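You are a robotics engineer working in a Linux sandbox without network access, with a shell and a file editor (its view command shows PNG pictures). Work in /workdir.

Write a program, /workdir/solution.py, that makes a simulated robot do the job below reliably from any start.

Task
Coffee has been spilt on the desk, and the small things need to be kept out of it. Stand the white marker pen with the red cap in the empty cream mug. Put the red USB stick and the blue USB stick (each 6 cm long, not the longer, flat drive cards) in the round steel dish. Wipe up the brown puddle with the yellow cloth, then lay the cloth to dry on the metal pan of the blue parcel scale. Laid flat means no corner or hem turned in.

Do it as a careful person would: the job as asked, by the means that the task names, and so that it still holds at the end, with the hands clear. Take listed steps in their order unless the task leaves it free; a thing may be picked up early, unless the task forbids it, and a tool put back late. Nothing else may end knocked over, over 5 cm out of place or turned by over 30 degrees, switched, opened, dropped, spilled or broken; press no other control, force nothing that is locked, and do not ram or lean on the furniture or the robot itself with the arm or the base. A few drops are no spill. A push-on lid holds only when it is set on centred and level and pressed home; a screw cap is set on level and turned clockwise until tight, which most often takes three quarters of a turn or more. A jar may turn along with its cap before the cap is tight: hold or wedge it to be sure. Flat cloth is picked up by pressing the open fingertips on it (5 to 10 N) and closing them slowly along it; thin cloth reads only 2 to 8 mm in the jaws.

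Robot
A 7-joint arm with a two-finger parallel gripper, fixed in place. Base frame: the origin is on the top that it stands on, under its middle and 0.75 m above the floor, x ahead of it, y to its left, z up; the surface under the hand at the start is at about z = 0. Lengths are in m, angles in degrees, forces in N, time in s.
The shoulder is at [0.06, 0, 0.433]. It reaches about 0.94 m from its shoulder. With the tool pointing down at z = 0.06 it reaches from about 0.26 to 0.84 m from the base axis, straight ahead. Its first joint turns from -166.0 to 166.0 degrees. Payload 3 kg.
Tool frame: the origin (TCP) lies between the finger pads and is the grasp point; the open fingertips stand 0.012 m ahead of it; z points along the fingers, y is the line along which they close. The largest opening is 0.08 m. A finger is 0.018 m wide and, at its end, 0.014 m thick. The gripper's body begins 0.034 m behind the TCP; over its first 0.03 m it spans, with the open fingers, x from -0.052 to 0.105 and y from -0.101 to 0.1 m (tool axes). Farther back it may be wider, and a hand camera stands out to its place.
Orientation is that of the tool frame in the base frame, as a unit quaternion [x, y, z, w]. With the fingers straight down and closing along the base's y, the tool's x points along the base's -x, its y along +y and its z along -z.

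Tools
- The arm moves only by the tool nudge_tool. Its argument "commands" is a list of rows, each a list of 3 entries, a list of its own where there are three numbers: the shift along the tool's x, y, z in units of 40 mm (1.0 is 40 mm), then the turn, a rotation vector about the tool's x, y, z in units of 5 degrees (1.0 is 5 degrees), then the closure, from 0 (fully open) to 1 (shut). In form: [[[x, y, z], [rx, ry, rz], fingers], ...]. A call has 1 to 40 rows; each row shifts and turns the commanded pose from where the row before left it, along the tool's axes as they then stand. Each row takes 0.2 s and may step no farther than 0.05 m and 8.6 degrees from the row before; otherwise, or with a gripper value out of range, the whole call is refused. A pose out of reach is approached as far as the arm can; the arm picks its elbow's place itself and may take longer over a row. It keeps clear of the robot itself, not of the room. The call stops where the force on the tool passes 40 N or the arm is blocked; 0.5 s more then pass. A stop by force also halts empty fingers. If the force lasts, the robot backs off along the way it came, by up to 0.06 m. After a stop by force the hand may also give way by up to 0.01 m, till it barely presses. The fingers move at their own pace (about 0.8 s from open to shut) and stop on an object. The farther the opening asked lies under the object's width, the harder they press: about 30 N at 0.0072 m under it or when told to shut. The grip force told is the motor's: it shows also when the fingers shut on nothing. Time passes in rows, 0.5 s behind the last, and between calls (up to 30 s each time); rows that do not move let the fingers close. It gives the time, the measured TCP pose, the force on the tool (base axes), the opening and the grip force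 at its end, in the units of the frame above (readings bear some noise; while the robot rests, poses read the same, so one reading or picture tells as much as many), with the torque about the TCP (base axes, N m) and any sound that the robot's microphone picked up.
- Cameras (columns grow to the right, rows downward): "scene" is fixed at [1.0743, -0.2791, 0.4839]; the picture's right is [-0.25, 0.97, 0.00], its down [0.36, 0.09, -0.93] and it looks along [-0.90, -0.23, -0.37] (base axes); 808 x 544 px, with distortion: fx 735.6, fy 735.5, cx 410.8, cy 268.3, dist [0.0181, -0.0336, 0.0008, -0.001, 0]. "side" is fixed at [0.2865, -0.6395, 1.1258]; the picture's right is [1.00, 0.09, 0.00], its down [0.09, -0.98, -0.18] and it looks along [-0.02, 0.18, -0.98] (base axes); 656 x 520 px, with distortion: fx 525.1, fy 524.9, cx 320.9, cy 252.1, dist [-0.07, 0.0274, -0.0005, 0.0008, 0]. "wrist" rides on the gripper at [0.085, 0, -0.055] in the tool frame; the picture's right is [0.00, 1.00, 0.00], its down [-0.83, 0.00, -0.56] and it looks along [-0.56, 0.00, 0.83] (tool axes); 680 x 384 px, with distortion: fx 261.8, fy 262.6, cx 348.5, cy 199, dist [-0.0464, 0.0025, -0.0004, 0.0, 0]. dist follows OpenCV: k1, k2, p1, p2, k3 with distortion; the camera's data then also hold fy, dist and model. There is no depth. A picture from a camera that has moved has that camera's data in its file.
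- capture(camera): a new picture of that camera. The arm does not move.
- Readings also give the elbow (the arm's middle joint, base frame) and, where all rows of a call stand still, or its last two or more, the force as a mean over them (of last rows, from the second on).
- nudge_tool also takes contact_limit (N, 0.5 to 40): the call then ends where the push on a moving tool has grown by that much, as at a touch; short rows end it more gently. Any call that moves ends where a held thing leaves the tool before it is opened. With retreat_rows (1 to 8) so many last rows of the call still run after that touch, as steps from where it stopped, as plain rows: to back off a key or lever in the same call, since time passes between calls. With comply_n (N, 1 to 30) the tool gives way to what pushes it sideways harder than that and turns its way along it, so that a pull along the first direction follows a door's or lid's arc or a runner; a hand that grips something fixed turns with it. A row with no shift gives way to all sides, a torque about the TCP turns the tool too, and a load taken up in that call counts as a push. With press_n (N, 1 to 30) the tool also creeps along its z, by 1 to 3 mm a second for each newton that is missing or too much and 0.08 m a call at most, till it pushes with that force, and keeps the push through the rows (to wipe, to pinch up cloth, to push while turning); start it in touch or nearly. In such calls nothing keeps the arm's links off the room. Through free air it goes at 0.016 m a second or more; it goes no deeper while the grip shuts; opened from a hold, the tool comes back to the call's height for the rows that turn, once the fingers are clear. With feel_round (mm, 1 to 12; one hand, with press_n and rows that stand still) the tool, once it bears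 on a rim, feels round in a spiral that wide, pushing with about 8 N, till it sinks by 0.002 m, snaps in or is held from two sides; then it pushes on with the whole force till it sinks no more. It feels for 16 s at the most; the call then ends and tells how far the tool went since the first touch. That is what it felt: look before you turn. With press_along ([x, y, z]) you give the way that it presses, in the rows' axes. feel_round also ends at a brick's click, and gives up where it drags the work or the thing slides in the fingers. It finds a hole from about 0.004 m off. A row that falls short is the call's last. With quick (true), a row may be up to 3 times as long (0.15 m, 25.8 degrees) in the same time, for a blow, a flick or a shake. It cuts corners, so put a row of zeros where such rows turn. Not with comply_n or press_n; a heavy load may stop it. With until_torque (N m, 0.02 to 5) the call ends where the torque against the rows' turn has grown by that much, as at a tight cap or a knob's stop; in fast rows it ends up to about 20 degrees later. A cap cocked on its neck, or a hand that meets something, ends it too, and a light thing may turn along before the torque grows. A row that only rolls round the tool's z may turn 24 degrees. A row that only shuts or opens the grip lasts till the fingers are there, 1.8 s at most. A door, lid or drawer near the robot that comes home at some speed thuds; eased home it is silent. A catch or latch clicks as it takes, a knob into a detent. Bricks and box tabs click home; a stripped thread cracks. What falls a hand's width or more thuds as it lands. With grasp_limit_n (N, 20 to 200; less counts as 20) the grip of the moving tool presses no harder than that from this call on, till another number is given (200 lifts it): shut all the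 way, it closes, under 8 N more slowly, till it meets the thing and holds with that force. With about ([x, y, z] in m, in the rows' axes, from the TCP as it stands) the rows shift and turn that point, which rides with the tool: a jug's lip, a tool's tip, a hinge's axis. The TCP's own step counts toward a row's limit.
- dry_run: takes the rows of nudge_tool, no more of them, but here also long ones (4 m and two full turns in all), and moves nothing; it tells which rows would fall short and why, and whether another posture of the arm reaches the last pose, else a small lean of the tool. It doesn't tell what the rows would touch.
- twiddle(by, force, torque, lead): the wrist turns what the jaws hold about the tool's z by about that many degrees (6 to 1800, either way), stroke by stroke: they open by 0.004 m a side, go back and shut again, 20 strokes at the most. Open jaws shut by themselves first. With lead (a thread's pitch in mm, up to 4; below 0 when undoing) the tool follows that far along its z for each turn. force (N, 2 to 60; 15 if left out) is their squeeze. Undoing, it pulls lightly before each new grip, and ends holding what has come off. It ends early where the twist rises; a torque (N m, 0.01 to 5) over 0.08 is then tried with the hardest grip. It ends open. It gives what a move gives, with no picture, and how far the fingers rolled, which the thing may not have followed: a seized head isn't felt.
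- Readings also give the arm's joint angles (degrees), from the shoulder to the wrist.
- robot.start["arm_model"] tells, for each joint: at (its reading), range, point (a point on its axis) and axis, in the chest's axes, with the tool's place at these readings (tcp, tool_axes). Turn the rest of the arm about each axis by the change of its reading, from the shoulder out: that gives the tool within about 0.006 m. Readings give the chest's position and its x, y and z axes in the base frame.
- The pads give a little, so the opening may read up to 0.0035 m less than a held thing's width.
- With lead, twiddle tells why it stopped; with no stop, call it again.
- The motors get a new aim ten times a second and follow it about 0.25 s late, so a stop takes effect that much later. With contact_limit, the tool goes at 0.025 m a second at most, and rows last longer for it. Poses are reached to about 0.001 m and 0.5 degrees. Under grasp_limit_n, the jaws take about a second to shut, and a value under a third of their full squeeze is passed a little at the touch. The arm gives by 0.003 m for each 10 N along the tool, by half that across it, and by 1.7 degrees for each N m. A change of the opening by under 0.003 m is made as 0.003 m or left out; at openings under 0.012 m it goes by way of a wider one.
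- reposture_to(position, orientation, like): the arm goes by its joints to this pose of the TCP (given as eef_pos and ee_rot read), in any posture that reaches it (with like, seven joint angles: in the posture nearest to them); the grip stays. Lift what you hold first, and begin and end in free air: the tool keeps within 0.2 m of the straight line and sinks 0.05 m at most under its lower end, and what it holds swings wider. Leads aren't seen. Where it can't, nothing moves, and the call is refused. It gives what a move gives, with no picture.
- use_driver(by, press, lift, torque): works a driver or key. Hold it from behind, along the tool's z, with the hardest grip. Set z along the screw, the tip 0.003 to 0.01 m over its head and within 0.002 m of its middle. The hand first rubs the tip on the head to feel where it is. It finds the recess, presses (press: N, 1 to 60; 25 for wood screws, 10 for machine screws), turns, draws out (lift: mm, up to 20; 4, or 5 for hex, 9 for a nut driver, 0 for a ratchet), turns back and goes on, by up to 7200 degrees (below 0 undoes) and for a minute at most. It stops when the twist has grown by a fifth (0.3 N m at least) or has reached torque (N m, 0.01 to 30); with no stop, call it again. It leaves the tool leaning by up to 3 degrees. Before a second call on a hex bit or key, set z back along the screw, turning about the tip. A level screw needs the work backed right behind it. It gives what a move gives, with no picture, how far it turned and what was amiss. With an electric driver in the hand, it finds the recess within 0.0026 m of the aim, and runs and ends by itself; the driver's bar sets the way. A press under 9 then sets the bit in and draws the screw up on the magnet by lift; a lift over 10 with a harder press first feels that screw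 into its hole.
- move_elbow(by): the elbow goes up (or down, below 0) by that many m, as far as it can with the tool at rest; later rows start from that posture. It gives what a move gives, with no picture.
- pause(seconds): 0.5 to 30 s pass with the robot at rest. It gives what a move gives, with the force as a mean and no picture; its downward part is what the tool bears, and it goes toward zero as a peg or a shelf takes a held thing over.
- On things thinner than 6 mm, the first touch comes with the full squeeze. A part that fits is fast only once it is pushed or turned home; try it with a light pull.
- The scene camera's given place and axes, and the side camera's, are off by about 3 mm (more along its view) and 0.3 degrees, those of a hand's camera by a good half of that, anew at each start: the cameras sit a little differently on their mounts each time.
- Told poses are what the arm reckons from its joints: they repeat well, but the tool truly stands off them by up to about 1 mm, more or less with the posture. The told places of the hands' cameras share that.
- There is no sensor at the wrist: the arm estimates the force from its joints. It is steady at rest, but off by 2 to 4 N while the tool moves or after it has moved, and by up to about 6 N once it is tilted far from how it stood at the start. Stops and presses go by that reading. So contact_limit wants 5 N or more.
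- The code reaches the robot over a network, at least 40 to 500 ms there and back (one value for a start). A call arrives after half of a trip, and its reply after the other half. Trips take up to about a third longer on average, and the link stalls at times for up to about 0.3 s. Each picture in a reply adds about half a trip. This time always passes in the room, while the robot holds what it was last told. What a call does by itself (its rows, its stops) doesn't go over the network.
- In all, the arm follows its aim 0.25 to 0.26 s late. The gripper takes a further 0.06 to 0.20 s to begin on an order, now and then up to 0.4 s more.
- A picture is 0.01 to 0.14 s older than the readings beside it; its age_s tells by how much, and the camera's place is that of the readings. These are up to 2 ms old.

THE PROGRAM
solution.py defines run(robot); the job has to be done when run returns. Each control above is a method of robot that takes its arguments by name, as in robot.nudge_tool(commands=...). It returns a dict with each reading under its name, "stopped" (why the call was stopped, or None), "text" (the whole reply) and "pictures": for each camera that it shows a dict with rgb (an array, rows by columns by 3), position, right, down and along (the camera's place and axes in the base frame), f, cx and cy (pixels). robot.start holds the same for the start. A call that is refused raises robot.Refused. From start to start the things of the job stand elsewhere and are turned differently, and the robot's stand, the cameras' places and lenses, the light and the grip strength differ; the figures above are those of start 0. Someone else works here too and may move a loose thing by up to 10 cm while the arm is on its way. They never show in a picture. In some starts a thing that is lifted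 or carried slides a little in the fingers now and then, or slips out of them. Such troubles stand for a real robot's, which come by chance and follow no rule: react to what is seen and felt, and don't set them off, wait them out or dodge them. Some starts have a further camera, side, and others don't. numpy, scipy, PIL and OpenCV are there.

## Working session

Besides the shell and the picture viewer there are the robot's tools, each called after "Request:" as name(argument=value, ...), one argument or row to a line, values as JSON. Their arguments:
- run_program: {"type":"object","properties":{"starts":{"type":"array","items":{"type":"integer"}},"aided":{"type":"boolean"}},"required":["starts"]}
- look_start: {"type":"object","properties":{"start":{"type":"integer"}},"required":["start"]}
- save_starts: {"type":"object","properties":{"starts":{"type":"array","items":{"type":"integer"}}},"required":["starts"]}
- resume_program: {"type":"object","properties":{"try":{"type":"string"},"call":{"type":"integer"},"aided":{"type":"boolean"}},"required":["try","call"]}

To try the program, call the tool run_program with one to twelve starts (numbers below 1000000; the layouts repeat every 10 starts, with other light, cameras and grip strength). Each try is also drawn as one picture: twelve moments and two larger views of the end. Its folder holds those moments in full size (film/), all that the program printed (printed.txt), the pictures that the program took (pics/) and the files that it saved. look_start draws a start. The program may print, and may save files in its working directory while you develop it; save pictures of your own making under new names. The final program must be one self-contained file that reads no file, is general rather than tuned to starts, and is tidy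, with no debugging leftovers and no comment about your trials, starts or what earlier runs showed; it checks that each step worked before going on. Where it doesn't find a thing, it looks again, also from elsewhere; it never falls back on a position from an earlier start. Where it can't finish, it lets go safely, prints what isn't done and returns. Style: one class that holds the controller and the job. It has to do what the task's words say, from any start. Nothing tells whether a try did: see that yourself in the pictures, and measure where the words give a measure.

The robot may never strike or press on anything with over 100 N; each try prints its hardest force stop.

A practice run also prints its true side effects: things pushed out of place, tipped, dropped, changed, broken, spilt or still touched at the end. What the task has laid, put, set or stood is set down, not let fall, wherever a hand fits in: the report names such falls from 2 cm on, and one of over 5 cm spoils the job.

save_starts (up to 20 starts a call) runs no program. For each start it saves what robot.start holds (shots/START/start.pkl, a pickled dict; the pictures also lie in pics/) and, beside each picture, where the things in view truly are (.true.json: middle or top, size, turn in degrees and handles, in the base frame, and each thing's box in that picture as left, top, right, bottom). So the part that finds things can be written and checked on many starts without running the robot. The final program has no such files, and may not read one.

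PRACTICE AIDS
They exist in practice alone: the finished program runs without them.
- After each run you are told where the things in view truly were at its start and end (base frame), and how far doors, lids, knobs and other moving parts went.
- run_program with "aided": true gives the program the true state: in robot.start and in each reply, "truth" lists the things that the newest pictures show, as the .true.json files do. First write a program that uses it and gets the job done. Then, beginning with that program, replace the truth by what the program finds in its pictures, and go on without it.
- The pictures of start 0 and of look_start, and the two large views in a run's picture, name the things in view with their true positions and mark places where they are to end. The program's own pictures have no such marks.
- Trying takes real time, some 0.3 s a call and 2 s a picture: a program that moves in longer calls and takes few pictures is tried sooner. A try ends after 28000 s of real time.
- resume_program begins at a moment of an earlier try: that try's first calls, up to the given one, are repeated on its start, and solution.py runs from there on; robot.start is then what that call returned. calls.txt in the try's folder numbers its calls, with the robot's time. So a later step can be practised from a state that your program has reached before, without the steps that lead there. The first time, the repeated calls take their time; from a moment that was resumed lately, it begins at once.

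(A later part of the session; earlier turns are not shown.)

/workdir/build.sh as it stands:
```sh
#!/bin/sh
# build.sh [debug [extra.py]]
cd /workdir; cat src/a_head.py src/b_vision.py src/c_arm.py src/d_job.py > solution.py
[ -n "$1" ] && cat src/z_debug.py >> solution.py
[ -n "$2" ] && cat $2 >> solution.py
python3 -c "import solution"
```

```bash
cd /workdir && sed -n 1,480p src/d_job.py
```

```text
# ---------------------------------------------------------------------------------- the job

STICKS = {"red stick": is_red, "blue stick": is_blue}
LOW_THINGS = {"dish": 0.085, "pan": 0.11, "cloth": 0.09, "puddle": 0.08}    # and their radii
FINDERS = {"mug": find_mug, "dish": find_dish, "pan": find_pan}

# Views of the desk: distance from the shoulder, bearing from the cloth's and heading from that
# bearing (both counted towards the back of the desk), height and pitch.
STATIONS = ((0.36, 0, 0, 0.25, 25), (0.58, 2, 0, 0.24, 15), (0.58, 27, 0, 0.22, 15),
            (0.55, 27, 38, 0.24, -12), (0.38, 32, 15, 0.25, 15))
MORE_STATIONS = ((0.32, 55, 0, 0.25, 25), (0.32, -25, 0, 0.25, 28), (0.5, -14, 40, 0.24, 15),
                 (0.66, 14, 50, 0.2, 10))

SHELF = Record(depth=0.25, underside=0.56)        # head room to leave along a wall
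WALL_GAP = 0.02                                   # from the desk's edge to a wall behind it
OVER_ALL = 0.18                                   # a TCP this high clears all that is on the desk
TOUCH = 6.0                                       # N
PINCH_INSET, PINCH_GAP = 0.026, 0.028             # where and how the cloth is picked up
DRAG_ON = (0.088, 0.088, 0.058)                   # heights: lifted, at the far end, and let go
DRAG_OFF = (0.065, 0.032, 0.026)
SLIDE_GAP = 0.06                                  # opening of the fingers that slide it
WET_BIAS = 0.025                                  # from its middle to where it balances when wet
UNROLL = 0.06                                     # a slide this long draws out what is tucked under
FLAT = 0.91                                       # least spread of a cloth that lies flat


class DeskTidier:
    """Drives the arm and does the job. A step that goes wrong raises RuntimeError."""

    def __init__(self, robot):
        self.robot = robot
        self.readings = robot.start
        self.arm = arm_model(robot.start)
        self.gap = FULL_GAP          # the opening asked of the fingers
        self.held = None             # what is in the fingers
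        self.handled = set()         # all that has been in them
        self.chosen = None           # the last pose of the plan being carried out
        self.failed = []             # those of plans that went wrong
        self.bumps = 0               # how often the arm has run into something
        self.mount = None            # one hand picture with the tool's pose, to place the fingers
        self.gains = {}              # white balance of each camera
        self.panorama = []           # first pictures of the room
        self.overview = []           # pictures of the whole desk
        self.toward = None           # the cloth's bearing at the start
        self.middle = None           # of the part of the desk that the job is on
        self.back = None             # +1 if the back of the desk lies anticlockwise, else -1
        self.edges, self.walls = [], []
        self.wet_hem = None          # the heading of the cloth's side that went over the puddle first
        self.things = {}             # where each thing was last seen
        self.raised = np.zeros((0, 3))
        self.obstacles = None
        self.map_obstacles()

    # ------------------------------------------------------------------------------ moving

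    @property
    def pose(self):
        return (np.array(self.readings["eef_pos"]),
                Rotation.from_quat(self.readings["ee_rot"]).as_matrix())

    def rows(self, poses, stride, turn):
        """The rows that take the tool through these poses."""
        rows, last = [], self.pose
        for pose in along(self.arm, [last, *poses], stride, turn):
            twist = Rotation.from_matrix(last[1].T @ pose[1]).as_rotvec(degrees=True)
            rows.append([(last[1].T @ (pose[0] - last[0]) / 0.04).tolist(), (twist / 5).tolist(),
                         1 - self.gap / FULL_GAP])
            last = pose
        return rows

    def send(self, rows, **options):
        """Run rows; tell whether they ended at the touch that contact_limit asks for."""
        for part in (rows[first:first + 40] for first in range(0, len(rows), 40)):
            self.readings = self.robot.nudge_tool(commands=part, **options)
            stop = self.readings["stopped"]
            if stop and "as much as was asked" in stop:
                return True
            if stop and "left the tool" in stop:
                if self.held:
                    self.lose()
            elif stop:
                self.back_off(part[:int((re.findall(r"row (\d+)", stop) or [1])[0])])
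                raise RuntimeError("the arm ran into something")
        return False

    def back_off(self, rows):
        """Undo the last of the rows that ended in a bump."""
        self.bumps += 1
        self.readings = self.robot.nudge_tool(commands=[
            [[-x for x in shift], [-x for x in turn], grip] for shift, turn, grip in rows[:-3:-1]])

    def move(self, *poses, stride=0.04, turn=8.0, **options):
        return self.send(self.rows(poses, stride, turn), **options)

    def travel(self, goal, stride=0.04):
        """Go to a pose over whatever stands in between."""
        self.move(*self.route(self.pose, goal, self.body()), stride=stride)
        if not alike(self.pose, goal, 0.003, 2):
            self.move(goal)
        if not alike(self.pose, goal, 0.008, 4):
            raise RuntimeError("the arm fell short of its goal")
        self.check_hold()

    def lower(self, goal, expected=0.0):
        """Feel the way to a pose and tell how far short of it a touch stopped the tool.

        The force reading is rough, so a touch earlier than expected has to be felt twice.
        """
        short = np.inf
        for _ in range(6):
            if not self.move(goal, stride=0.004, contact_limit=TOUCH):
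                return 0.0
            before, short = short, self.pose[0][2] - goal[0][2]
            if short < expected + 0.002 or before - short < 0.003:
                break
        return short

    def set_gap(self, gap, rows=1, **options):
        openings = np.linspace(min(self.readings["finger_gap"], FULL_GAP), gap, rows + 1)[1:]
        self.gap = gap
        self.send([[[0, 0, 0], [0, 0, 0], float(np.clip(1 - opening / FULL_GAP, 0, 1))]
                   for opening in openings], **options)

    def rise(self, z=OVER_ALL):
        position, rotation = self.pose
        if position[2] < z - 0.005:
            self.move((at_height(position, z), rotation), stride=0.03)

    def raise_elbow(self):
        """The elbow sags sideways as the hand turns; right it where there is room overhead."""
        outward = bearing(self.arm, self.pose[0])
        sag = abs((self.readings["elbow"] - self.arm.shoulder) @ unit(outward + 90))
        free = all(wall.offset - self.pose[0] @ wall.normal > SHELF.depth + 0.05
                   for wall in self.walls)
        if sag > 0.07 and free:
            try:
                self.readings = self.robot.move_elbow(by=0.15)
            except self.robot.Refused:
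                return

    # ------------------------------------------------------------------------------ holding

    def take(self, name, width, balls):
        """Note what the shut fingers hold, if their opening fits its width."""
        if not width[0] < self.readings["finger_gap"] < width[1]:
            raise RuntimeError(f"the fingers did not get the {name}")
        self.held = Record(name=name, width=width, balls=balls, origin=self.pose)
        self.handled.add(name)

    def check_hold(self):
        if self.held and self.readings["finger_gap"] < self.held.width[0]:
            self.lose()

    def lose(self):
        name, self.held = self.held.name, None
        self.things[name] = Record(centre=at_height(self.pose[0], 0.0))
        raise RuntimeError(f"the {name} slipped out of the fingers")

    def release(self, by):
        self.held = None
        self.set_gap(min(self.readings["finger_gap"] + by, FULL_GAP), rows=3)

    def let_go(self):
        """Put back whatever is held, and lift the open hand clear."""
        if self.held and self.held.name == "cloth":
            position, rotation = self.pose
            self.lower((at_height(position, self.surface(position, 0.04) + 0.024), rotation))
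        elif self.held:
            origin = self.held.origin
            self.rise(0.24 if self.held.name == "marker" else OVER_ALL)
            below = self.pose[0][2] - placed(self.held.balls, (self.pose[0], origin[1]))[:, 2]
            self.travel(shifted(origin, (0.03 + below.max()) * UP), stride=0.03)
            self.lower(origin, expected=0.006)
        if self.gap < PINCH_GAP:
            self.release(0.02)
        self.rise()

    # ------------------------------------------------------------------------------ planning

    def map_obstacles(self):
        """Gather all that the arm has to keep clear of."""
        for name in LOW_THINGS.keys() & self.things.keys():
            self.unmap(self.things[name].centre, LOW_THINGS[name])
        lows, highs = np.transpose([STAND.x, STAND.y])
        places = self.raised[:, :2]
        raised = self.raised[((places < lows - 0.015) | (places > highs + 0.015)).any(axis=1)]
        tall = raised[:, 2] > 0.06
        parts = [slab((0, 0), 0, STAND.x, STAND.y, STAND.top)]
        for name, thing in self.things.items():
            if name == "mug":
                parts.append(ring(thing.centre, MUG_RADIUS, MUG_RIM))
                tall &= np.linalg.norm(raised[:, :2] - thing.centre[:2], axis=1) > 0.09
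            elif name == "standing marker":
                parts.append(ring(thing.centre, 0.012, MUG_FLOOR + MARKER_LENGTH))
            elif name == "dish":
                parts.append(ring(thing.centre, DISH_RADIUS - 0.002, DISH_RIM))
            elif name == "pan":
                half = np.array(PAN_SIZE) / 2
                parts.append(slab(thing.centre, thing.yaw, (-half[0], half[0] + PANEL_DEPTH),
                                  (-half[1], half[1]), PAN_TOP))
        # The tops of tall things are often thin, dark or out of view.
        raised[tall, 2] = 0.135
        self.obstacles = cKDTree(columns_under(np.vstack([raised, *parts])))

    def unmap(self, centre, radius):
        self.raised = self.raised[np.linalg.norm(self.raised[:, :2] - centre[:2], axis=1) > radius]

    def body(self, gap=None, load=None):
        """Balls for the hand and its load, as they are now unless given."""
        if gap is None:
            gap, load = self.readings["finger_gap"], self.held.balls if self.held else None
        return hand_balls(gap) if load is None else np.vstack([hand_balls(gap), load])

    def clearances(self, balls):
        """How far each ball is from the nearest obstacle, wall or shelf."""
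        room = self.obstacles.query(balls[:, :3], distance_upper_bound=0.15)[0]
        for wall in self.walls:
            ahead = wall.offset + WALL_GAP - balls[:, :3] @ wall.normal
            shelf = np.hypot(np.maximum(ahead - SHELF.depth, 0),
                             np.maximum(SHELF.underside - balls[:, 2], 0))
            room = np.minimum(room, np.minimum(ahead, shelf))
        return room - balls[:, 3]

    def crowding(self, balls):
        """A cost that is 0 with 3 cm to spare all round, 9 at a graze and steep beyond."""
        lack = np.maximum(0.03 - self.clearances(balls).min(), 0) / 0.01
        return lack ** 2 + 10 * max(lack - 3, 0)

    def route(self, start, goal, body):
        """The lowest way from one pose to another that keeps the hand and its load clear."""
        def crowding(way):
            poses = along(self.arm, [start, *way], 0.02, 10)
            return self.crowding(np.vstack([placed(body, pose) for pose in poses]))

        ends = max(self.crowding(placed(body, pose)) for pose in (start, goal))
        low = min(start[0][2], goal[0][2])
        tried = []
        for z in [low, *np.arange(low + 0.03, 0.28, 0.03)]:
            way = [(at_height(p, z), r) for p, r in (start, goal) if p[2] < z - 0.004] + [goal]
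            tried.append((crowding(way), way))
            if tried[-1][0] <= ends + 0.5:
                break
        return min(tried, key=lambda entry: entry[0])[1]

    def strain(self, state, poses):
        """The cost of taking the arm from a posture through poses; infinite if it cannot."""
        if any(abs(tilt_and_roll(self.arm, pose)[1]) > 168 for pose in poses):
            return np.inf
        states = [state]
        for pose in along(self.arm, [state.pose, *poses], 0.07, 16):
            states.append(follow(self.arm, states[-1], pose))
            if states[-1] is None:
                return np.inf
        joints = np.array([each.joints for each in states])
        margin = abs(joints[1:, :, None] - self.arm.limits).min()
        stretch = max(48 - joints[1:, 3].min(), 0)
        return (self.crowding(np.vstack([arm_balls(each) for each in states[1:]]))
                + abs(np.diff(joints, axis=0)).sum() / 400 + max(12 - margin, 0) / 3 + stretch / 4)

    def choose(self, plans):
        """The best plan that the arm can carry out, shunning those like one that has failed.

        A plan has a cost of its own, the poses to go through, and those among them (tight, each
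        with the balls that are then at the tool) at which the hand has to fit in.
        """
        waiting, ready, refused = list(plans), [], 0
        for plan in waiting:
            plan.cost += sum(self.crowding(placed(body, pose)) for pose, body in plan.tight)
            plan.cost += sum(2.0 for pose in self.failed if alike(pose, plan.poses[-1], 0.02, 15))
        waiting.sort(key=lambda plan: -plan.cost)
        start = posture(self.arm, np.array(self.readings["joint angles"]))
        while (waiting or ready) and refused < 30:
            if waiting and (not ready or waiting[-1].cost + 0.5 < ready[-1].cost):
                plan = waiting.pop()
                plan.cost += self.strain(start, plan.poses)
                if np.isfinite(plan.cost):
                    ready = sorted([*ready, plan], key=lambda each: -each.cost)
                continue
            plan = ready.pop()
            if self.in_reach(plan.poses):
                self.chosen = plan.poses[-1]
                return plan
            refused += 1
        raise RuntimeError("the arm cannot get there")

    def in_reach(self, poses):
        rows = self.rows(poses, 0.3, 25)
        if len(rows) > 40:
            rows = self.rows(poses, 0.6, 60)
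        try:
            return "fall short" not in self.robot.dry_run(commands=rows)["text"]
        except self.robot.Refused:
            return False

    # ------------------------------------------------------------------------------ looking

    def snap(self, camera="wrist"):
        """A new picture, with its white-balanced image and the mask of its usable pixels."""
        picture = dict(self.robot.capture(camera=camera)["pictures"][camera])
        if camera not in self.gains:
            self.gains[camera] = grey_gains(picture["rgb"])
        picture["image"] = balanced(picture["rgb"], self.gains[camera])
        picture["clear"] = np.ones(picture["rgb"].shape[:2], bool)
        if camera == "wrist":
            self.mount = self.mount or (picture, *self.pose)
            picture["clear"] = ~finger_mask(*self.mount, self.readings["finger_gap"])
        return picture

    def view_plan(self, pose, base, cost):
        """A plan to take three pictures: from before or behind a pose, from it and from beside it."""
        toward = bearing(self.arm, pose[0])
        inward = -1 if apart(pose[0], self.arm.shoulder) < 0.3 else 1
        poses = [shifted(pose, -inward * base * unit(toward)), pose,
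                 shifted(pose, base * unit(toward - 90 * (self.back or 1)))]
        return Record(cost=cost, poses=poses, tight=[(pose, self.body())])

    def stereo(self, plans):
        """The pictures of the best of the plans for a view; what stands up in them is mapped."""
        pictures = []
        if not self.held:
            self.gap = FULL_GAP
        for pose in self.choose(plans).poses:
            self.move(*self.route(self.pose, pose, self.body()))
            self.check_hold()
            pictures.append(self.snap())
        self.raise_elbow()
        pictures[:2] = pictures[1::-1]
        self.raised = np.vstack([self.raised, raised_points(pictures)])
        self.map_obstacles()
        return pictures

    def get_bearings(self):
        """See in which direction the cloth lies, keeping the arm drawn in until that is known."""
        position = self.pose[0]
        facing = bearing(self.arm, position)
        poses = [None] + [(position, hand(facing + turn)) for turn in (0, 60, -60)]
        poses += [(at_height(self.arm.shoulder, 0.34) + 0.27 * unit(facing + swing), hand(facing + swing))
                  for swing in (0, 40, 0, -40, 0)]
        self.panorama, seen = [], []
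        for pose in poses:
            if pose:
                self.move(pose)
            for camera in ("wrist",) if pose else self.robot.start["pictures"]:
                self.panorama.append(self.snap(camera))
                seen.append(find_cloth(self.panorama[-1:], square(self.arm.shoulder, 0.85, 0.004),
                                       colour=is_lemon))
            cloth = min(filter(None, seen), key=lambda each: each.misfit, default=None)
            if cloth and cloth.misfit < 0.03 + 0.01 * len(seen):
                self.toward = bearing(self.arm, cloth.centre)
                self.middle = self.arm.shoulder + 0.4 * unit(self.toward)
                return
        raise RuntimeError("the cloth is nowhere to be seen")

    def survey(self, stations=STATIONS):
        """Look the desk over, and note its edges and the large things on it."""
        if self.toward is None:
            self.get_bearings()
        self.rise()
        pictures = []
        for reach, swing, turn, z, pitch in stations:
            plans = []
            for less, down in product((0, 8, 16), (0, 0.03)):
                toward = self.toward + (swing - less) * (self.back or 0)
                pose = (at_height(self.arm.shoulder, z - down) + reach * unit(toward),
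                        hand(toward + turn * (self.back or 0), pitch))
                plans.append(self.view_plan(pose, 0.05, less / 2 + 60 * down))
            pictures += self.stereo(plans)[1:]
            self.overview = pictures
            if self.back is None:
                self.find_back(pictures + self.panorama)
            if not self.things:
                self.find_walls(pictures + self.panorama)
        for name in ("mug", "dish", "pan"):
            thing = self.measure(name, pictures, square(self.middle, 0.7, 0.0025))
            if thing and not self.is_known(name, thing):
                self.note(name, thing)

    def find_back(self, pictures):
        """See to which side of the first view the greater part of the desk lies."""
        grid = square(self.middle, 0.6, 0.005)
        beige, count = colour_share(pictures, is_beige, grid, 0.0)
        desk = np.where(count > 0, 0.5 - beige, 0.0)
        self.back = max((-1, 1), key=lambda side: sample(desk, grid, slab(
            self.middle, self.toward, (-0.1, 0.25), (0.1 * side, 0.45 * side), 0.0)).sum())

    def find_walls(self, pictures):
        """Take there to be a wall behind the back edge of the desk."""
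        self.edges = desk_edges(pictures, square(self.middle, 0.8, 0.003))
        rear = unit(self.toward + 90 * self.back)
        self.walls = [edge for edge in self.edges if edge.normal @ rear > 0.7]

    def overhang(self, points):
        """The share of points that lie beyond the desk."""
        return sum((np.asarray(points) @ edge.normal > edge.offset).mean() for edge in self.edges)

    def is_known(self, name, thing):
        return name in self.things and apart(self.things[name].centre, thing.centre) < 0.012

    def note(self, name, thing):
        """Record where a thing is; if it has moved, forget what was mapped at its old place."""
        if name == "mug" and name in self.things and not self.is_known(name, thing):
            self.unmap(self.things[name].centre, 0.085)
        self.things[name] = thing
        self.map_obstacles()

    def look_at(self, point, distance=0.25, slant=12):
        """Stereo pictures of a place, seen about that many degrees off the vertical."""
        self.rise(OVER_ALL - 0.05)
        plans = []
        for turn, (pitch, off) in product((0, -35, 35, 70, -70, 120), (
                (32, -18), (27, -8), (20, 4), (12, 12), (5, 22), (-5, 34))):
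            yaw = bearing(self.arm, point) + turn
            rotation = hand(yaw, pitch)
            lens = rotation @ self.mount[2].T @ (self.mount[0]["position"] - self.mount[1])
            height = max(distance, OVER_ALL + lens[2] - point[2])
            eye = point + height * (UP - np.tan(np.radians(off)) * unit(yaw))
            plans.append(self.view_plan((eye - lens, rotation), 0.04,
                                        abs(turn) / 50 + abs(off - slant) / 12))
        pictures = self.stereo(plans)
        for name in ("mug", "dish"):
            thing = FINDERS[name](pictures, square(point, 0.25, 0.002))
            if thing and thing.score > 0.5 and not self.is_known(name, thing):
                self.note(name, thing)
        return pictures

    def sightings(self, name, picture, grid, lift=0.0):
        """The marker or a stick in one picture, taken to lie that far above the desk."""
        if name == "marker":
            return find_markers(picture, grid, lift + MARKER_RADIUS)
        return find_sticks(picture, STICKS[name], grid, lift + STICK_HEIGHT / 2)

    def measure(self, name, pictures, grid):
        """A thing as the pictures show it, or None."""
        if name in FINDERS:
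            return FINDERS[name](pictures, grid)
        if name == "cloth":
            cloth = find_cloth(pictures, grid)
            if cloth and self.on_pan(cloth):
                return find_cloth(pictures, grid, PAN_TOP + CLOTH_THICK)
            return cloth
        best = None
        for lift in (0.0, DISH_FLOOR, PANEL_TOP, PAN_TOP, DISH_RIM, MUG_RIM):
            seen = [self.sightings(name, picture, grid, lift) for picture in pictures]
            for one, other in combinations(seen, 2):
                for a, b in product(one, other):
                    slip = apart(a.centre, b.centre)
                    misfit = 3 * slip + (a.misfit + b.misfit) / 2 + 0.003 * (lift > 0)
                    if (a.whole and b.whole and slip < 0.004 and lift in self.rests_at(a.centre)
                            and (best is None or misfit < best.misfit)):
                        best = Record(centre=(a.centre + b.centre) / 2, yaw=a.yaw, lift=lift,
                                      misfit=misfit)
        return best if best and best.misfit < (0.03 if name == "marker" else 0.016) else None

    def rests_at(self, place):
        """The heights at which a small thing might lie at a place."""
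        heights = [float(self.surface(place, margin)) for margin in (-0.008, 0.0)]
        for name, radius, tops in (("dish", DISH_RADIUS, (DISH_FLOOR, PAN_TOP, DISH_RIM)),
                                   ("mug", MUG_RADIUS, (MUG_RIM,))):
            if name in self.things and apart(place, self.things[name].centre) < radius:
                return tops
        return heights

    def surface(self, points, margin=0.0):
        """The height of the desk or the scale at points, the scale being wider by a margin."""
        points = np.asarray(points)[..., :2]
        if "pan" not in self.things:
            return np.zeros(points.shape[:-1])
        pan = self.things["pan"]
        ahead, across = ((points - pan.centre[:2]) @ unit(pan.yaw + turn)[:2] for turn in (0, 90))
        length, width = np.array(PAN_SIZE) / 2 + margin
        return (abs(across) < width) * np.maximum(
            PAN_TOP * (abs(ahead) < length),
            PANEL_TOP * (abs(ahead - PANEL_DEPTH / 2) < length + PANEL_DEPTH / 2))

    def on_pan(self, cloth):
        return (self.surface(cloth.points) == PAN_TOP).mean() > 0.25

    def guesses(self, name):
        """Places where the pictures of the whole desk suggest that a thing is."""
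```

```bash
cd /workdir && sed -n 480,950p src/d_job.py
```

```text
        """Places where the pictures of the whole desk suggest that a thing is."""
        grid = square(self.middle, 0.6, 0.002)
        if name != "marker" and name not in STICKS:
            found = [self.measure(name, self.overview, grid)]
        else:
            found = agree([thing for picture in self.overview
                           for thing in self.sightings(name, picture, grid)])
            if name == "marker":
                found += agree([cap for picture in self.overview
                                for cap in find_sticks(picture, is_red, grid)])
            # A patch of colour on a tall thing is not something that lies on the desk.
            found.sort(key=lambda thing: self.obstacles.query(at_height(thing.centre, 0.12))[0] < 0.024)
        return [thing.centre for thing in found
                if thing and apart(thing.centre, self.arm.shoulder) < 0.9][:3]

    def places_to_look(self, name):
        if name in self.things:
            yield self.things[name].centre
        else:
            yield from self.guesses(name)
        for stations in (STATIONS, MORE_STATIONS):
            self.survey(stations)
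            yield from self.guesses(name)

    def locate(self, name):
        """Find a thing and measure it from close by."""
        for place in self.places_to_look(name):
            for _ in range(3):
                pictures = self.look_at(place, 0.2 if name == "mug" else 0.25)
                thing = self.measure(name, pictures, square(place, 0.24, 0.0012))
                if thing is None:
                    self.failed.append(self.chosen)
                    break
                self.note(name, thing)
                if apart(thing.centre, place) < (0.015 if name == "mug" else 0.06):
                    return thing
                place = thing.centre
        raise RuntimeError(f"the {name} is nowhere to be seen")

    def recheck(self, name):
        """Look once more at the mug, the dish or the pan; tell how far it is from where it was."""
        before = self.things[name].centre
        picture = self.snap()
        thing = self.measure(name, [picture], square(before, 0.2, 0.0015))
        if thing and self.is_known(name, thing):
            self.note(name, thing)
            return thing.centre - before, picture
        return None, picture

    # ------------------------------------------------------------------------------ picking up

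    def still_there(self, name):
        """Look once more from just above the marker or a stick; tell how far off it lies."""
        thing = self.things[name]
        picture, grid = self.snap(), square(thing.centre, 0.1, 0.0007)
        seen = self.sightings(name, picture, grid, thing.lift)
        for sighting in seen:
            if (apart(sighting.centre, thing.centre) < 0.01
                    and abs(wrap(sighting.yaw - thing.yaw, 180)) < 8):
                return at_height(sighting.centre - thing.centre, 0.0) * sighting.whole
        if name == "marker" and not seen:
            # Seen end on, the barrel hides the plug.
            cap = thing.centre + MARKER_CAP_AT * unit(thing.yaw)
            for red in colour_blobs(picture, is_red, grid, cap[2], 400e-6):
                if apart(red.centre, cap) < 0.012:
                    return (red.centre - cap) @ unit(thing.yaw + 90) * unit(thing.yaw + 90)
        self.chosen = None
        raise RuntimeError(f"the {name} is not where it was")

    def pick(self, name, plan):
        """Carry out a grasp and lift the thing a little."""
        self.gap = plan.gap
        self.travel(plan.above)
        if self.lower(plan.near) > 0.004:
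            raise RuntimeError(f"the hand met something on its way to the {name}")
        if self.lower(shifted(plan.grasp, self.still_there(name))) > 0.005:
            raise RuntimeError(f"the hand met something on its way to the {name}")
        self.set_gap(0.0)
        self.take(name, plan.width, plan.load)
        self.move(plan.near, plan.above, stride=0.02)
        self.check_hold()

    # ------------------------------------------------------------------------------ the marker

    def marker_grasps(self, marker):
        """Slanted grasps near either end, from which the marker can be swung upright."""
        for end, reds in ((180, (MARKER_PLUG, MARKER_CAP)), (0, (MARKER_CAP, MARKER_PLUG))):
            outward = unit(marker.yaw + end)
            tip = marker.centre + MARKER_LENGTH / 2 * outward
            for (yaw, pitch, cost), inset in product(
                    ((180, 32, 0.0), (180, 22, 1.5), (180, 14, 4.0), (0, -14, 6.0)), (0.024, 0.03)):
                plan = grasp_plan(tip - (MARKER_LENGTH - inset) * outward, marker.lift,
                                  marker.yaw + end + yaw, pitch, 0.042)
                plan.cost = cost + (end == 0) + (inset > 0.024)
                position, rotation = plan.grasp
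                plan.grip = Record(tip=rotation.T @ (tip - position), axis=rotation.T @ outward,
                                   reds=reds)
                plan.width, plan.load = (0.012, 0.026), marker_balls(plan.grip)
                yield plan

    def marker_stands(self, grip):
        """Ways to stand the held marker in the mug, each with a pose that shows the mug first."""
        mug = self.things["mug"]
        upright = -np.degrees(np.arctan2(grip.axis[0], grip.axis[2]))
        halfway = at_height(mug.centre, (MUG_RIM + MUG_FLOOR) / 2)
        for lean, yaw, side in product((8, 15), range(0, 360, 20), (-90, 90)):
            rotation = hand(yaw, upright - lean * np.sign(upright))
            down = rotation @ grip.axis
            foot = halfway + down * (MUG_FLOOR - halfway[2]) / down[2]
            stand = (foot - rotation @ grip.tip, rotation)
            over = (at_height(mug.centre, MUG_RIM + 0.025) - rotation @ grip.tip, rotation)
            retreat = np.interp(upright, (-75, -20), (0.15, 0.0))
            peek = shifted(over, 0.055 * unit(yaw + side) - retreat * unit(yaw))
            away = shifted(stand, 0.02 * UP - 0.06 * rotation[:, 2])
            yield Record(cost=lean / 10, peek=peek, over=over, stand=stand, away=away,
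                         poses=[peek, over, stand, away],
                         tight=[(peek, self.body()), (stand, hand_balls(0.04)[4:])])

    def bring_marker(self, grip):
        """Carry the marker to the mug, allowing for either of them having moved on the way."""
        for _ in range(4):
            self.held.balls = marker_balls(grip)
            plan = self.choose(self.marker_stands(grip))
            self.travel(plan.peek, stride=0.03)
            shift, picture = self.recheck("mug")
            now = marker_in_hand(picture, self.pose, grip)
            if np.linalg.norm(now.tip - grip.tip) > 0.012:
                grip = now
            elif shift is not None:
                return [shifted(pose, shift / 2) for pose in (plan.over, plan.stand, plan.away)]
            if shift is None:
                self.failed.append(self.chosen)
                self.locate("mug")
        raise RuntimeError("the marker could not be lined up with the mug")

    def stand_marker(self):
        if "marker" in self.handled and self.marker_in_mug():
            return
        self.locate("mug")
        grasp = self.choose(self.marker_grasps(self.locate("marker")))
        self.pick("marker", grasp)
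        for _ in range(3):
            over, stand, away = self.bring_marker(grasp.grip)
            self.travel(over, stride=0.03)
            short = self.lower(shifted(stand, -0.014 * UP), expected=0.022)
            if short < 0.045 and mug_in_view(self.snap(), self.things["mug"].centre):
                break
            self.failed.append(self.chosen)
            self.move(shifted(over, 0.01 * UP), stride=0.02)
        else:
            raise RuntimeError("the marker did not go into the mug")
        self.move(shifted(self.pose, 0.002 * UP))
        self.release(0.022)
        self.move(away, stride=0.012)
        self.rise(0.2)
        if not self.marker_in_mug():
            raise RuntimeError("the marker is not in the mug")

    def marker_in_mug(self):
        """Whether a red end stands out of the mug, and the marker does not lie across its rim."""
        pictures = self.look_at(self.things["mug"].centre, 0.2)
        centre = self.things["mug"].centre
        top = common_patch(pictures, is_red, centre, 0.062, np.arange(0.1, 0.15, 0.008))
        lying = self.measure("marker", pictures, square(centre, 0.2, 0.0012))
        if lying:
            self.note("marker", lying)
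        elif top:
            self.note("standing marker", top)
        return top is not None and lying is None

    # ------------------------------------------------------------------------------ the sticks

    def stick_grasps(self, stick):
        """Grasps across the stick; askew or end to end where the hand has no room for those."""
        ways = ((0, 0.036, 0), (-18, 0.042, 2), (18, 0.042, 2), (-34, 0.05, 6), (34, 0.05, 6),
                (90, FULL_GAP, 20))
        for (skew, gap, cost), pitch, half in product(ways, (0, -12, 12, 24), (0, 180)):
            yaw = stick.yaw + skew + half
            plan = grasp_plan(stick.centre, stick.lift, yaw, pitch, gap)
            plan.cost = cost + (pitch / 12) ** 2
            plan.width = (0.04, 0.064) if skew == 90 else (0.005, 0.026)
            lengthwise = plan.grasp[1].T @ unit(yaw - 90 * (skew == 90))
            plan.load = np.array([np.r_[out * (STICK_REACH - 0.009) * lengthwise + 0.008 * UP, 0.009]
                                  for out in np.linspace(-1, 1, 5)])
            yield plan

    def stick_rests(self, grasp):
        """Ways to lay the held stick to one side of the dish, clear of one that is there."""
        dish = self.things["dish"]
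        others = [slab(thing.centre, thing.yaw, (-STICK_REACH, STICK_REACH), (-0.009, 0.009), 0)
                  for name, thing in self.things.items() if name.startswith("stowed")]
        body = self.body(self.readings["finger_gap"] + 0.01, grasp.load)
        for yaw, pitch, side in product(range(0, 360, 15), {0, grasp.pitch / 2, grasp.pitch},
                                        (-115, -90, -65, 65, 90, 115)):
            rotation = hand(yaw, pitch)
            stick = placed(grasp.load, (0 * UP, rotation))
            offset = 0.023 * unit(heading(stick[-1] - stick[0]) + side) - stick[2, :3]
            z = DISH_FLOOR + STICK_HEIGHT / 2 + 0.002 - stick[:, 2].min()
            rest = (at_height(dish.centre + offset, z), rotation)
            cost = abs(grasp.pitch - pitch) / 12 + 3 * abs(unit(side)[0])
            if others:
                low = placed(np.vstack([body[[0, 2]], grasp.load]), rest)
                room = cKDTree(np.vstack(others)[:, :2]).query(low[:, :2])[0].min() - 0.009
                cost += max(0.008 - room, 0) / 0.0015
            over = shifted(rest, 0.055 * UP)
            yield Record(cost=cost, rest=rest, over=over, poses=[over, rest], tight=[(rest, body)])

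    def stow_stick(self, name):
        if "dish" not in self.things:
            self.locate("dish")
        if name in self.handled and self.stick_in_dish(name):
            return
        grasp = self.choose(self.stick_grasps(self.locate(name)))
        self.pick(name, grasp)
        for leeway in (0.006, 0.006, 0.014, 0.014):
            plan = self.choose(self.stick_rests(grasp))
            self.travel(plan.over, stride=0.03)
            shift, _ = self.recheck("dish")
            if shift is None:
                self.failed.append(self.chosen)
                self.locate("dish")
                continue
            if self.lower(shifted(plan.rest, shift - 0.008 * UP), expected=0.011) < 0.008 + leeway:
                break
            self.failed.append(self.chosen)
            self.move(plan.over, stride=0.02)
        else:
            raise RuntimeError(f"the {name} did not get down into the dish")
        self.move(shifted(self.pose, 0.001 * UP))
        self.release(0.01)
        self.move(shifted(plan.over, shift), stride=0.02)
        if not self.stick_in_dish(name):
            raise RuntimeError(f"the {name} is not in the dish")

    def stick_in_dish(self, name):
        pictures = self.look_at(self.things["dish"].centre)
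        patch = common_patch(pictures, STICKS[name], self.things["dish"].centre, 0.064,
                             [DISH_FLOOR + STICK_HEIGHT])
        if patch is None or patch.area < 300e-6:
            return False
        self.note("stowed " + name, patch)
        return True

    # ------------------------------------------------------------------------------ the cloth

    def footing(self, poses, gap):
        """The height of the one surface, desk or pan, that is under both fingers at all the poses.

        None if there is a step or the panel with its keys.
        """
        fingers = [position + side * (gap / 2 + 0.007) * rotation[:, 1]
                   for position, rotation in poses for side in (-1, 1)]
        if (self.surface(fingers, -0.004) == PAN_TOP).all():
            return PAN_TOP
        return None if self.surface(fingers, 0.012).any() or self.overhang(fingers) else 0.0

    def slides(self, cloth, middle, goal, turn):
        """Ways to slide the cloth's middle to a goal and turn it, drawing it by its leading part."""
        lead = heading(goal - middle)
        if self.wet_hem is not None:
            middle = middle + WET_BIAS * unit(self.wet_hem)
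            goal = goal + WET_BIAS * unit(self.wet_hem + turn)
        best, facing = min(0.05, apart(goal, middle)), lead
        if abs(turn) > 45:
            best, facing = 0.0, self.wet_hem
        body = hand_balls(SLIDE_GAP)[4:]
        for ahead, skew in product(np.arange(-0.03, 0.051, 0.016), range(0, 360, 15)):
            grip = middle + ahead * unit(lead)
            finger = (SLIDE_GAP / 2 + 0.007) * unit(lead + skew + 90)
            way = [(grip, lead + skew), (goal + ahead * unit(lead + turn), lead + skew + turn)]
            z = self.footing([(point, hand(yaw)) for point, yaw in way], SLIDE_GAP)
            if z is None or min(depth_inside(cloth, grip + side * finger) for side in (-1, 1)) < 0.014:
                continue
            for pitch in (0, -10, 10):
                start, end = ((at_height(point, z + CLOTH_THICK + FINGERTIP), hand(yaw, pitch))
                              for point, yaw in way)
                above = shifted(start, 0.04 * UP)
                yield Record(cost=1.5 * abs(unit(lead + skew - facing)[1]) + abs(pitch) / 6 + 80 * abs(ahead - best),
                             above=above, start=start, end=end, poses=[above, start, end],
                             tight=[(start, body), (end, body)])

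    def touch_cloth(self, plan, gap):
        self.gap = gap
        self.travel(plan.above)
        if self.lower(shifted(plan.start, -0.01 * UP), expected=0.014) > 0.024:
            raise RuntimeError("the hand met something on its way to the cloth")

    def slide_cloth(self, cloth, middle, goal, turn=0.0):
        """Press the open fingertips on the cloth and draw it along."""
        plan = self.choose(self.slides(cloth, middle, goal, turn))
        self.touch_cloth(plan, SLIDE_GAP)
        self.move((at_height(plan.end[0], self.pose[0][2]), plan.end[1]), stride=0.008, turn=3.0,
                  press_n=6)
        self.things["cloth"] = Record(centre=goal)
        self.move(shifted(self.pose, 0.05 * UP), stride=0.02)

    def drags(self, cloth, lead, goal, heights):
        """Ways to pinch the hem that faces a heading and drag the cloth's middle to a goal."""
        outward = lead + wrap(cloth.yaw - lead, 90)
        line = cloth_middle(cloth) + np.arange(0, 0.1, 0.001)[:, None] * unit(outward)
        hem = max(line, key=lambda point: (depth_inside(cloth, point) > 0, point @ unit(outward)))
        body = hand_balls(PINCH_GAP)[4:]
        for more, side, pitch, less in product((0, 0.012, 0.024), (-90, 90), (0, -8, 8, -16, 16),
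                                               (0, 0.015)):
            grip = (hem - (PINCH_INSET + more) * unit(outward), hand(outward + side, pitch / 2))
            z = self.footing([grip], PINCH_GAP)
            if z is None:
                continue
            start = (at_height(grip[0], z + CLOTH_THICK + FINGERTIP), grip[1])
            spot = goal + (0.042 - less) * unit(lead)
            path = [(at_height(grip[0], heights[0]), hand(outward + side, pitch))]
            path += [(at_height(spot, height), hand(lead + side, pitch)) for height in heights[1:]]
            above = shifted(start, 0.04 * UP)
            swept = np.vstack([placed(body, pose) for pose in along(self.arm, path, 0.02, 10)])
            yield Record(cost=abs(pitch) / 8 + 200 * more + 130 * less + self.crowding(swept),
                         above=above, start=start, path=path, poses=[above, start, *path],
                         tight=[(start, body)])

    def drag_cloth(self, lead, goal, heights):
        """Lift one hem and drag the cloth by it; its tail trails, which keeps it from furling."""
        plan = self.choose(self.drags(self.things["cloth"], lead, goal, heights))
        self.touch_cloth(plan, PINCH_GAP)
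        self.set_gap(PINCH_GAP, rows=2, press_n=7)
        self.set_gap(0.0, rows=8, press_n=7)
        self.set_gap(0.0, rows=2)
        self.take("cloth", (0.001, 0.02), None)
        self.move(*plan.path, stride=0.015)
        self.check_hold()
        self.release(PINCH_GAP)
        self.things["cloth"] = Record(centre=goal - UNROLL / 2 * unit(lead))
        self.move(shifted(self.pose, 0.05 * UP), stride=0.015)

    def stains_at(self, place, least_area):
        """The brown patches about a place on the desk, and the pictures that show them."""
        pictures = self.look_at(place, slant=22)
        cloth = find_cloth(pictures, square(place, 0.3, 0.002))
        return [stain for stain in find_stains(pictures, square(place, 0.1, 0.001), least_area)
                if not self.overhang([stain.centre]) and apart(stain.centre, place) < 0.07
                and not (cloth and depth_inside(cloth, stain.centre) > -0.008)]

    def find_puddle(self):
        for stations in (None, STATIONS, MORE_STATIONS):
            if stations:
                self.survey(stations)
            stains = find_stains(self.overview, square(self.middle, 0.6, 0.002), 200e-6)
            stains.sort(key=lambda stain: self.overhang([stain.centre]))
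            for stain in stains[:3]:
                close = self.stains_at(stain.centre, 200e-6)
                if close:
                    return close[0]
        raise RuntimeError("the puddle is nowhere to be seen")

    def wipe_puddle(self):
        """Draw the cloth over the puddle and off it again until nothing of it shows."""
        if "puddle" not in self.things:
            self.note("puddle", self.find_puddle())
        stain = puddle = self.things["puddle"]
        pan = self.locate("pan")
        for _ in range(4):
            cloth = self.locate("cloth")
            ahead = unit(pan.yaw + 90 * round((heading(stain.centre - cloth.centre) - pan.yaw) / 90))
            level = stain.centre + (cloth.centre - stain.centre) @ ahead * ahead
            if apart(level, cloth.centre) > 0.008 and self.wet_hem is None:
                self.slide_cloth(cloth, cloth.centre, level, wrap(pan.yaw - cloth.yaw, 90))
                cloth = self.locate("cloth")
            far = ((stain.points - stain.centre[:2]) @ ahead[:2]).max()
            self.slide_cloth(cloth, cloth.centre, stain.centre + (far - 0.05) * ahead)
            if self.wet_hem is None:
                self.wet_hem = heading(ahead)
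            cloth = self.locate("cloth")
            near = ((puddle.points - cloth.centre[:2]) @ ahead[:2]).min()
            self.slide_cloth(cloth, cloth.centre,
                             cloth.centre + (near - CLOTH_SIDE / 2 - 0.012) * ahead)
            left = self.stains_at(puddle.centre, 30e-6)
            if not left:
                return
            stain = left[0]
        raise RuntimeError("some of the puddle is left")

    def spread_cloth(self, cloth, goal, leeway):
        """Slide the cloth to a goal, square to the pan; tell whether it then lies flat.

        What is tucked under unrolls on the desk as the cloth is drawn away from it. On the smooth
        pan it comes along instead, so there it is slid out over the edge, where it drops free.
        """
        on_pan, remedies = self.on_pan(cloth), 2
        for left in range(7, -1, -1):
            middle = cloth_middle(cloth, goal if on_pan else None)
            off, turn = apart(middle, goal), wrap(self.things["pan"].yaw - cloth.yaw, 90)
            flat = cloth.spread > FLAT
            if not left or (flat and off < leeway and abs(turn) < 4):
                return flat and off < 2 * leeway
            if flat or off > 0.015 or abs(turn) > 12:
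                self.slide_cloth(cloth, middle, goal, turn)
            elif remedies:
                remedies -= 1
                side = fold_side(cloth, middle)
                way = UNROLL * abs(unit(side - cloth.yaw)).sum() * unit(side)
                self.slide_cloth(cloth, middle, goal + way if on_pan else goal - way)
            else:
                return False
            cloth = self.locate("cloth")

    def line_up_cloth(self, cloth, place):
        """Lay the cloth out before the scale, its heavy wet hem facing away so that it will trail."""
        away = self.things["pan"].yaw
        self.spread_cloth(cloth, place, 0.012)
        if self.wet_hem is not None and abs(wrap(away - self.wet_hem)) > 45:
            cloth = self.things["cloth"]
            self.slide_cloth(cloth, cloth_middle(cloth), place, wrap(away - self.wet_hem))
            self.wet_hem = away
            self.spread_cloth(self.locate("cloth"), place, 0.012)

    def lay_cloth(self):
        """Drag the cloth over the panel and past the pan's far edge, and draw it back from there."""
        cloth = self.locate("cloth")
        pan = self.things["pan"] if self.surface(cloth.points).any() else self.locate("pan")
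        overshoot = UNROLL * unit(pan.yaw)
        before = at_height(pan.centre, 0.0) + overshoot + unit(pan.yaw) * (
            PAN_SIZE[0] / 2 + PANEL_DEPTH + CLOTH_SIDE / 2)
        if self.on_pan(cloth):
            if self.spread_cloth(cloth, pan.centre, 0.007):
                return
            self.drag_cloth(pan.yaw, before + overshoot, DRAG_OFF)
            cloth = self.locate("cloth")
        self.line_up_cloth(cloth, before)
        self.drag_cloth(pan.yaw + 180, pan.centre - overshoot, DRAG_ON)
        cloth = self.locate("cloth")
        if not (self.on_pan(cloth) and self.spread_cloth(cloth, pan.centre, 0.007)):
            self.chosen = None
            raise RuntimeError("the cloth does not lie flat on the pan")

    # ------------------------------------------------------------------------------ the whole

    def attempt(self, step, *arguments):
        """Do a step, beginning it again after each trouble; tell whether it worked."""
        for _ in range(6):
            if self.bumps >= 3:
                break
            try:
                step(*arguments)
                return True
            except (RuntimeError, self.robot.Refused) as trouble:
                print(f"Trouble: {trouble}.")
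            if self.chosen is not None:
                self.failed.append(self.chosen)
            self.recover()
        return False

    def recover(self):
        for _ in range(2):
            try:
                self.let_go()
                return
            except (RuntimeError, self.robot.Refused) as trouble:
                print(f"Trouble in letting go: {trouble}.")

    def run(self):
        steps = [("look the desk over", self.survey),
                 ("stand the marker in the mug", self.stand_marker),
                 ("put the red USB stick in the dish", self.stow_stick, "red stick"),
                 ("put the blue USB stick in the dish", self.stow_stick, "blue stick"),
                 ("wipe up the puddle", self.wipe_puddle),
                 ("lay the cloth flat on the scale", self.lay_cloth)]
        undone = [text for text, *step in steps if not self.attempt(*step)]
        print("Not done: " + "; ".join(undone) + "." if undone else "The job is done.")


def run(robot):
    DeskTidier(robot).run()
```

```bash
cd /workdir && sed -i 's/^FLAT = 0.91 /FLAT = 0.89 /; s/^DRAG_ON = (0.088, 0.088, 0.058)/DRAG_ON = (0.085, 0.085, 0.058)/' src/d_job.py && grep -n "^FLAT\|^DRAG_ON" src/d_job.py && ./build.sh debug && cat lg.sh && df -h . | tail -1 && du -sh runs
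```

```text
20:DRAG_ON = (0.085, 0.085, 0.058)                   # heights: lifted, at the far end, and let go
25:FLAT = 0.89                                       # least spread of a cloth that lies flat
#!/bin/sh
# lg.sh run_start [from_call to_call]  : compact log
f=$(ls -d runs/$1)/log.txt
if [ -z "$2" ]; then awk '/^    #/{n=$1} /^(>>|!!|  back)/{print n, $0}' $f | cut -c1-${W:-170}
else awk -v a=$2 -v b=$3 '/^    #/{n=substr($1,2)+0} n>=a&&n<=b' $f | sed "s/^ *//; s/{'contact_limit': 6.0}/CL/; s/stopped in row \([0-9]*\): the force on the tool changed.*/TOUCH/; s/, /,/g" | cut -c1-${W:-170}; fi
/dev/vda        252G  4.6G   77G   6% /
2.8G	runs
```

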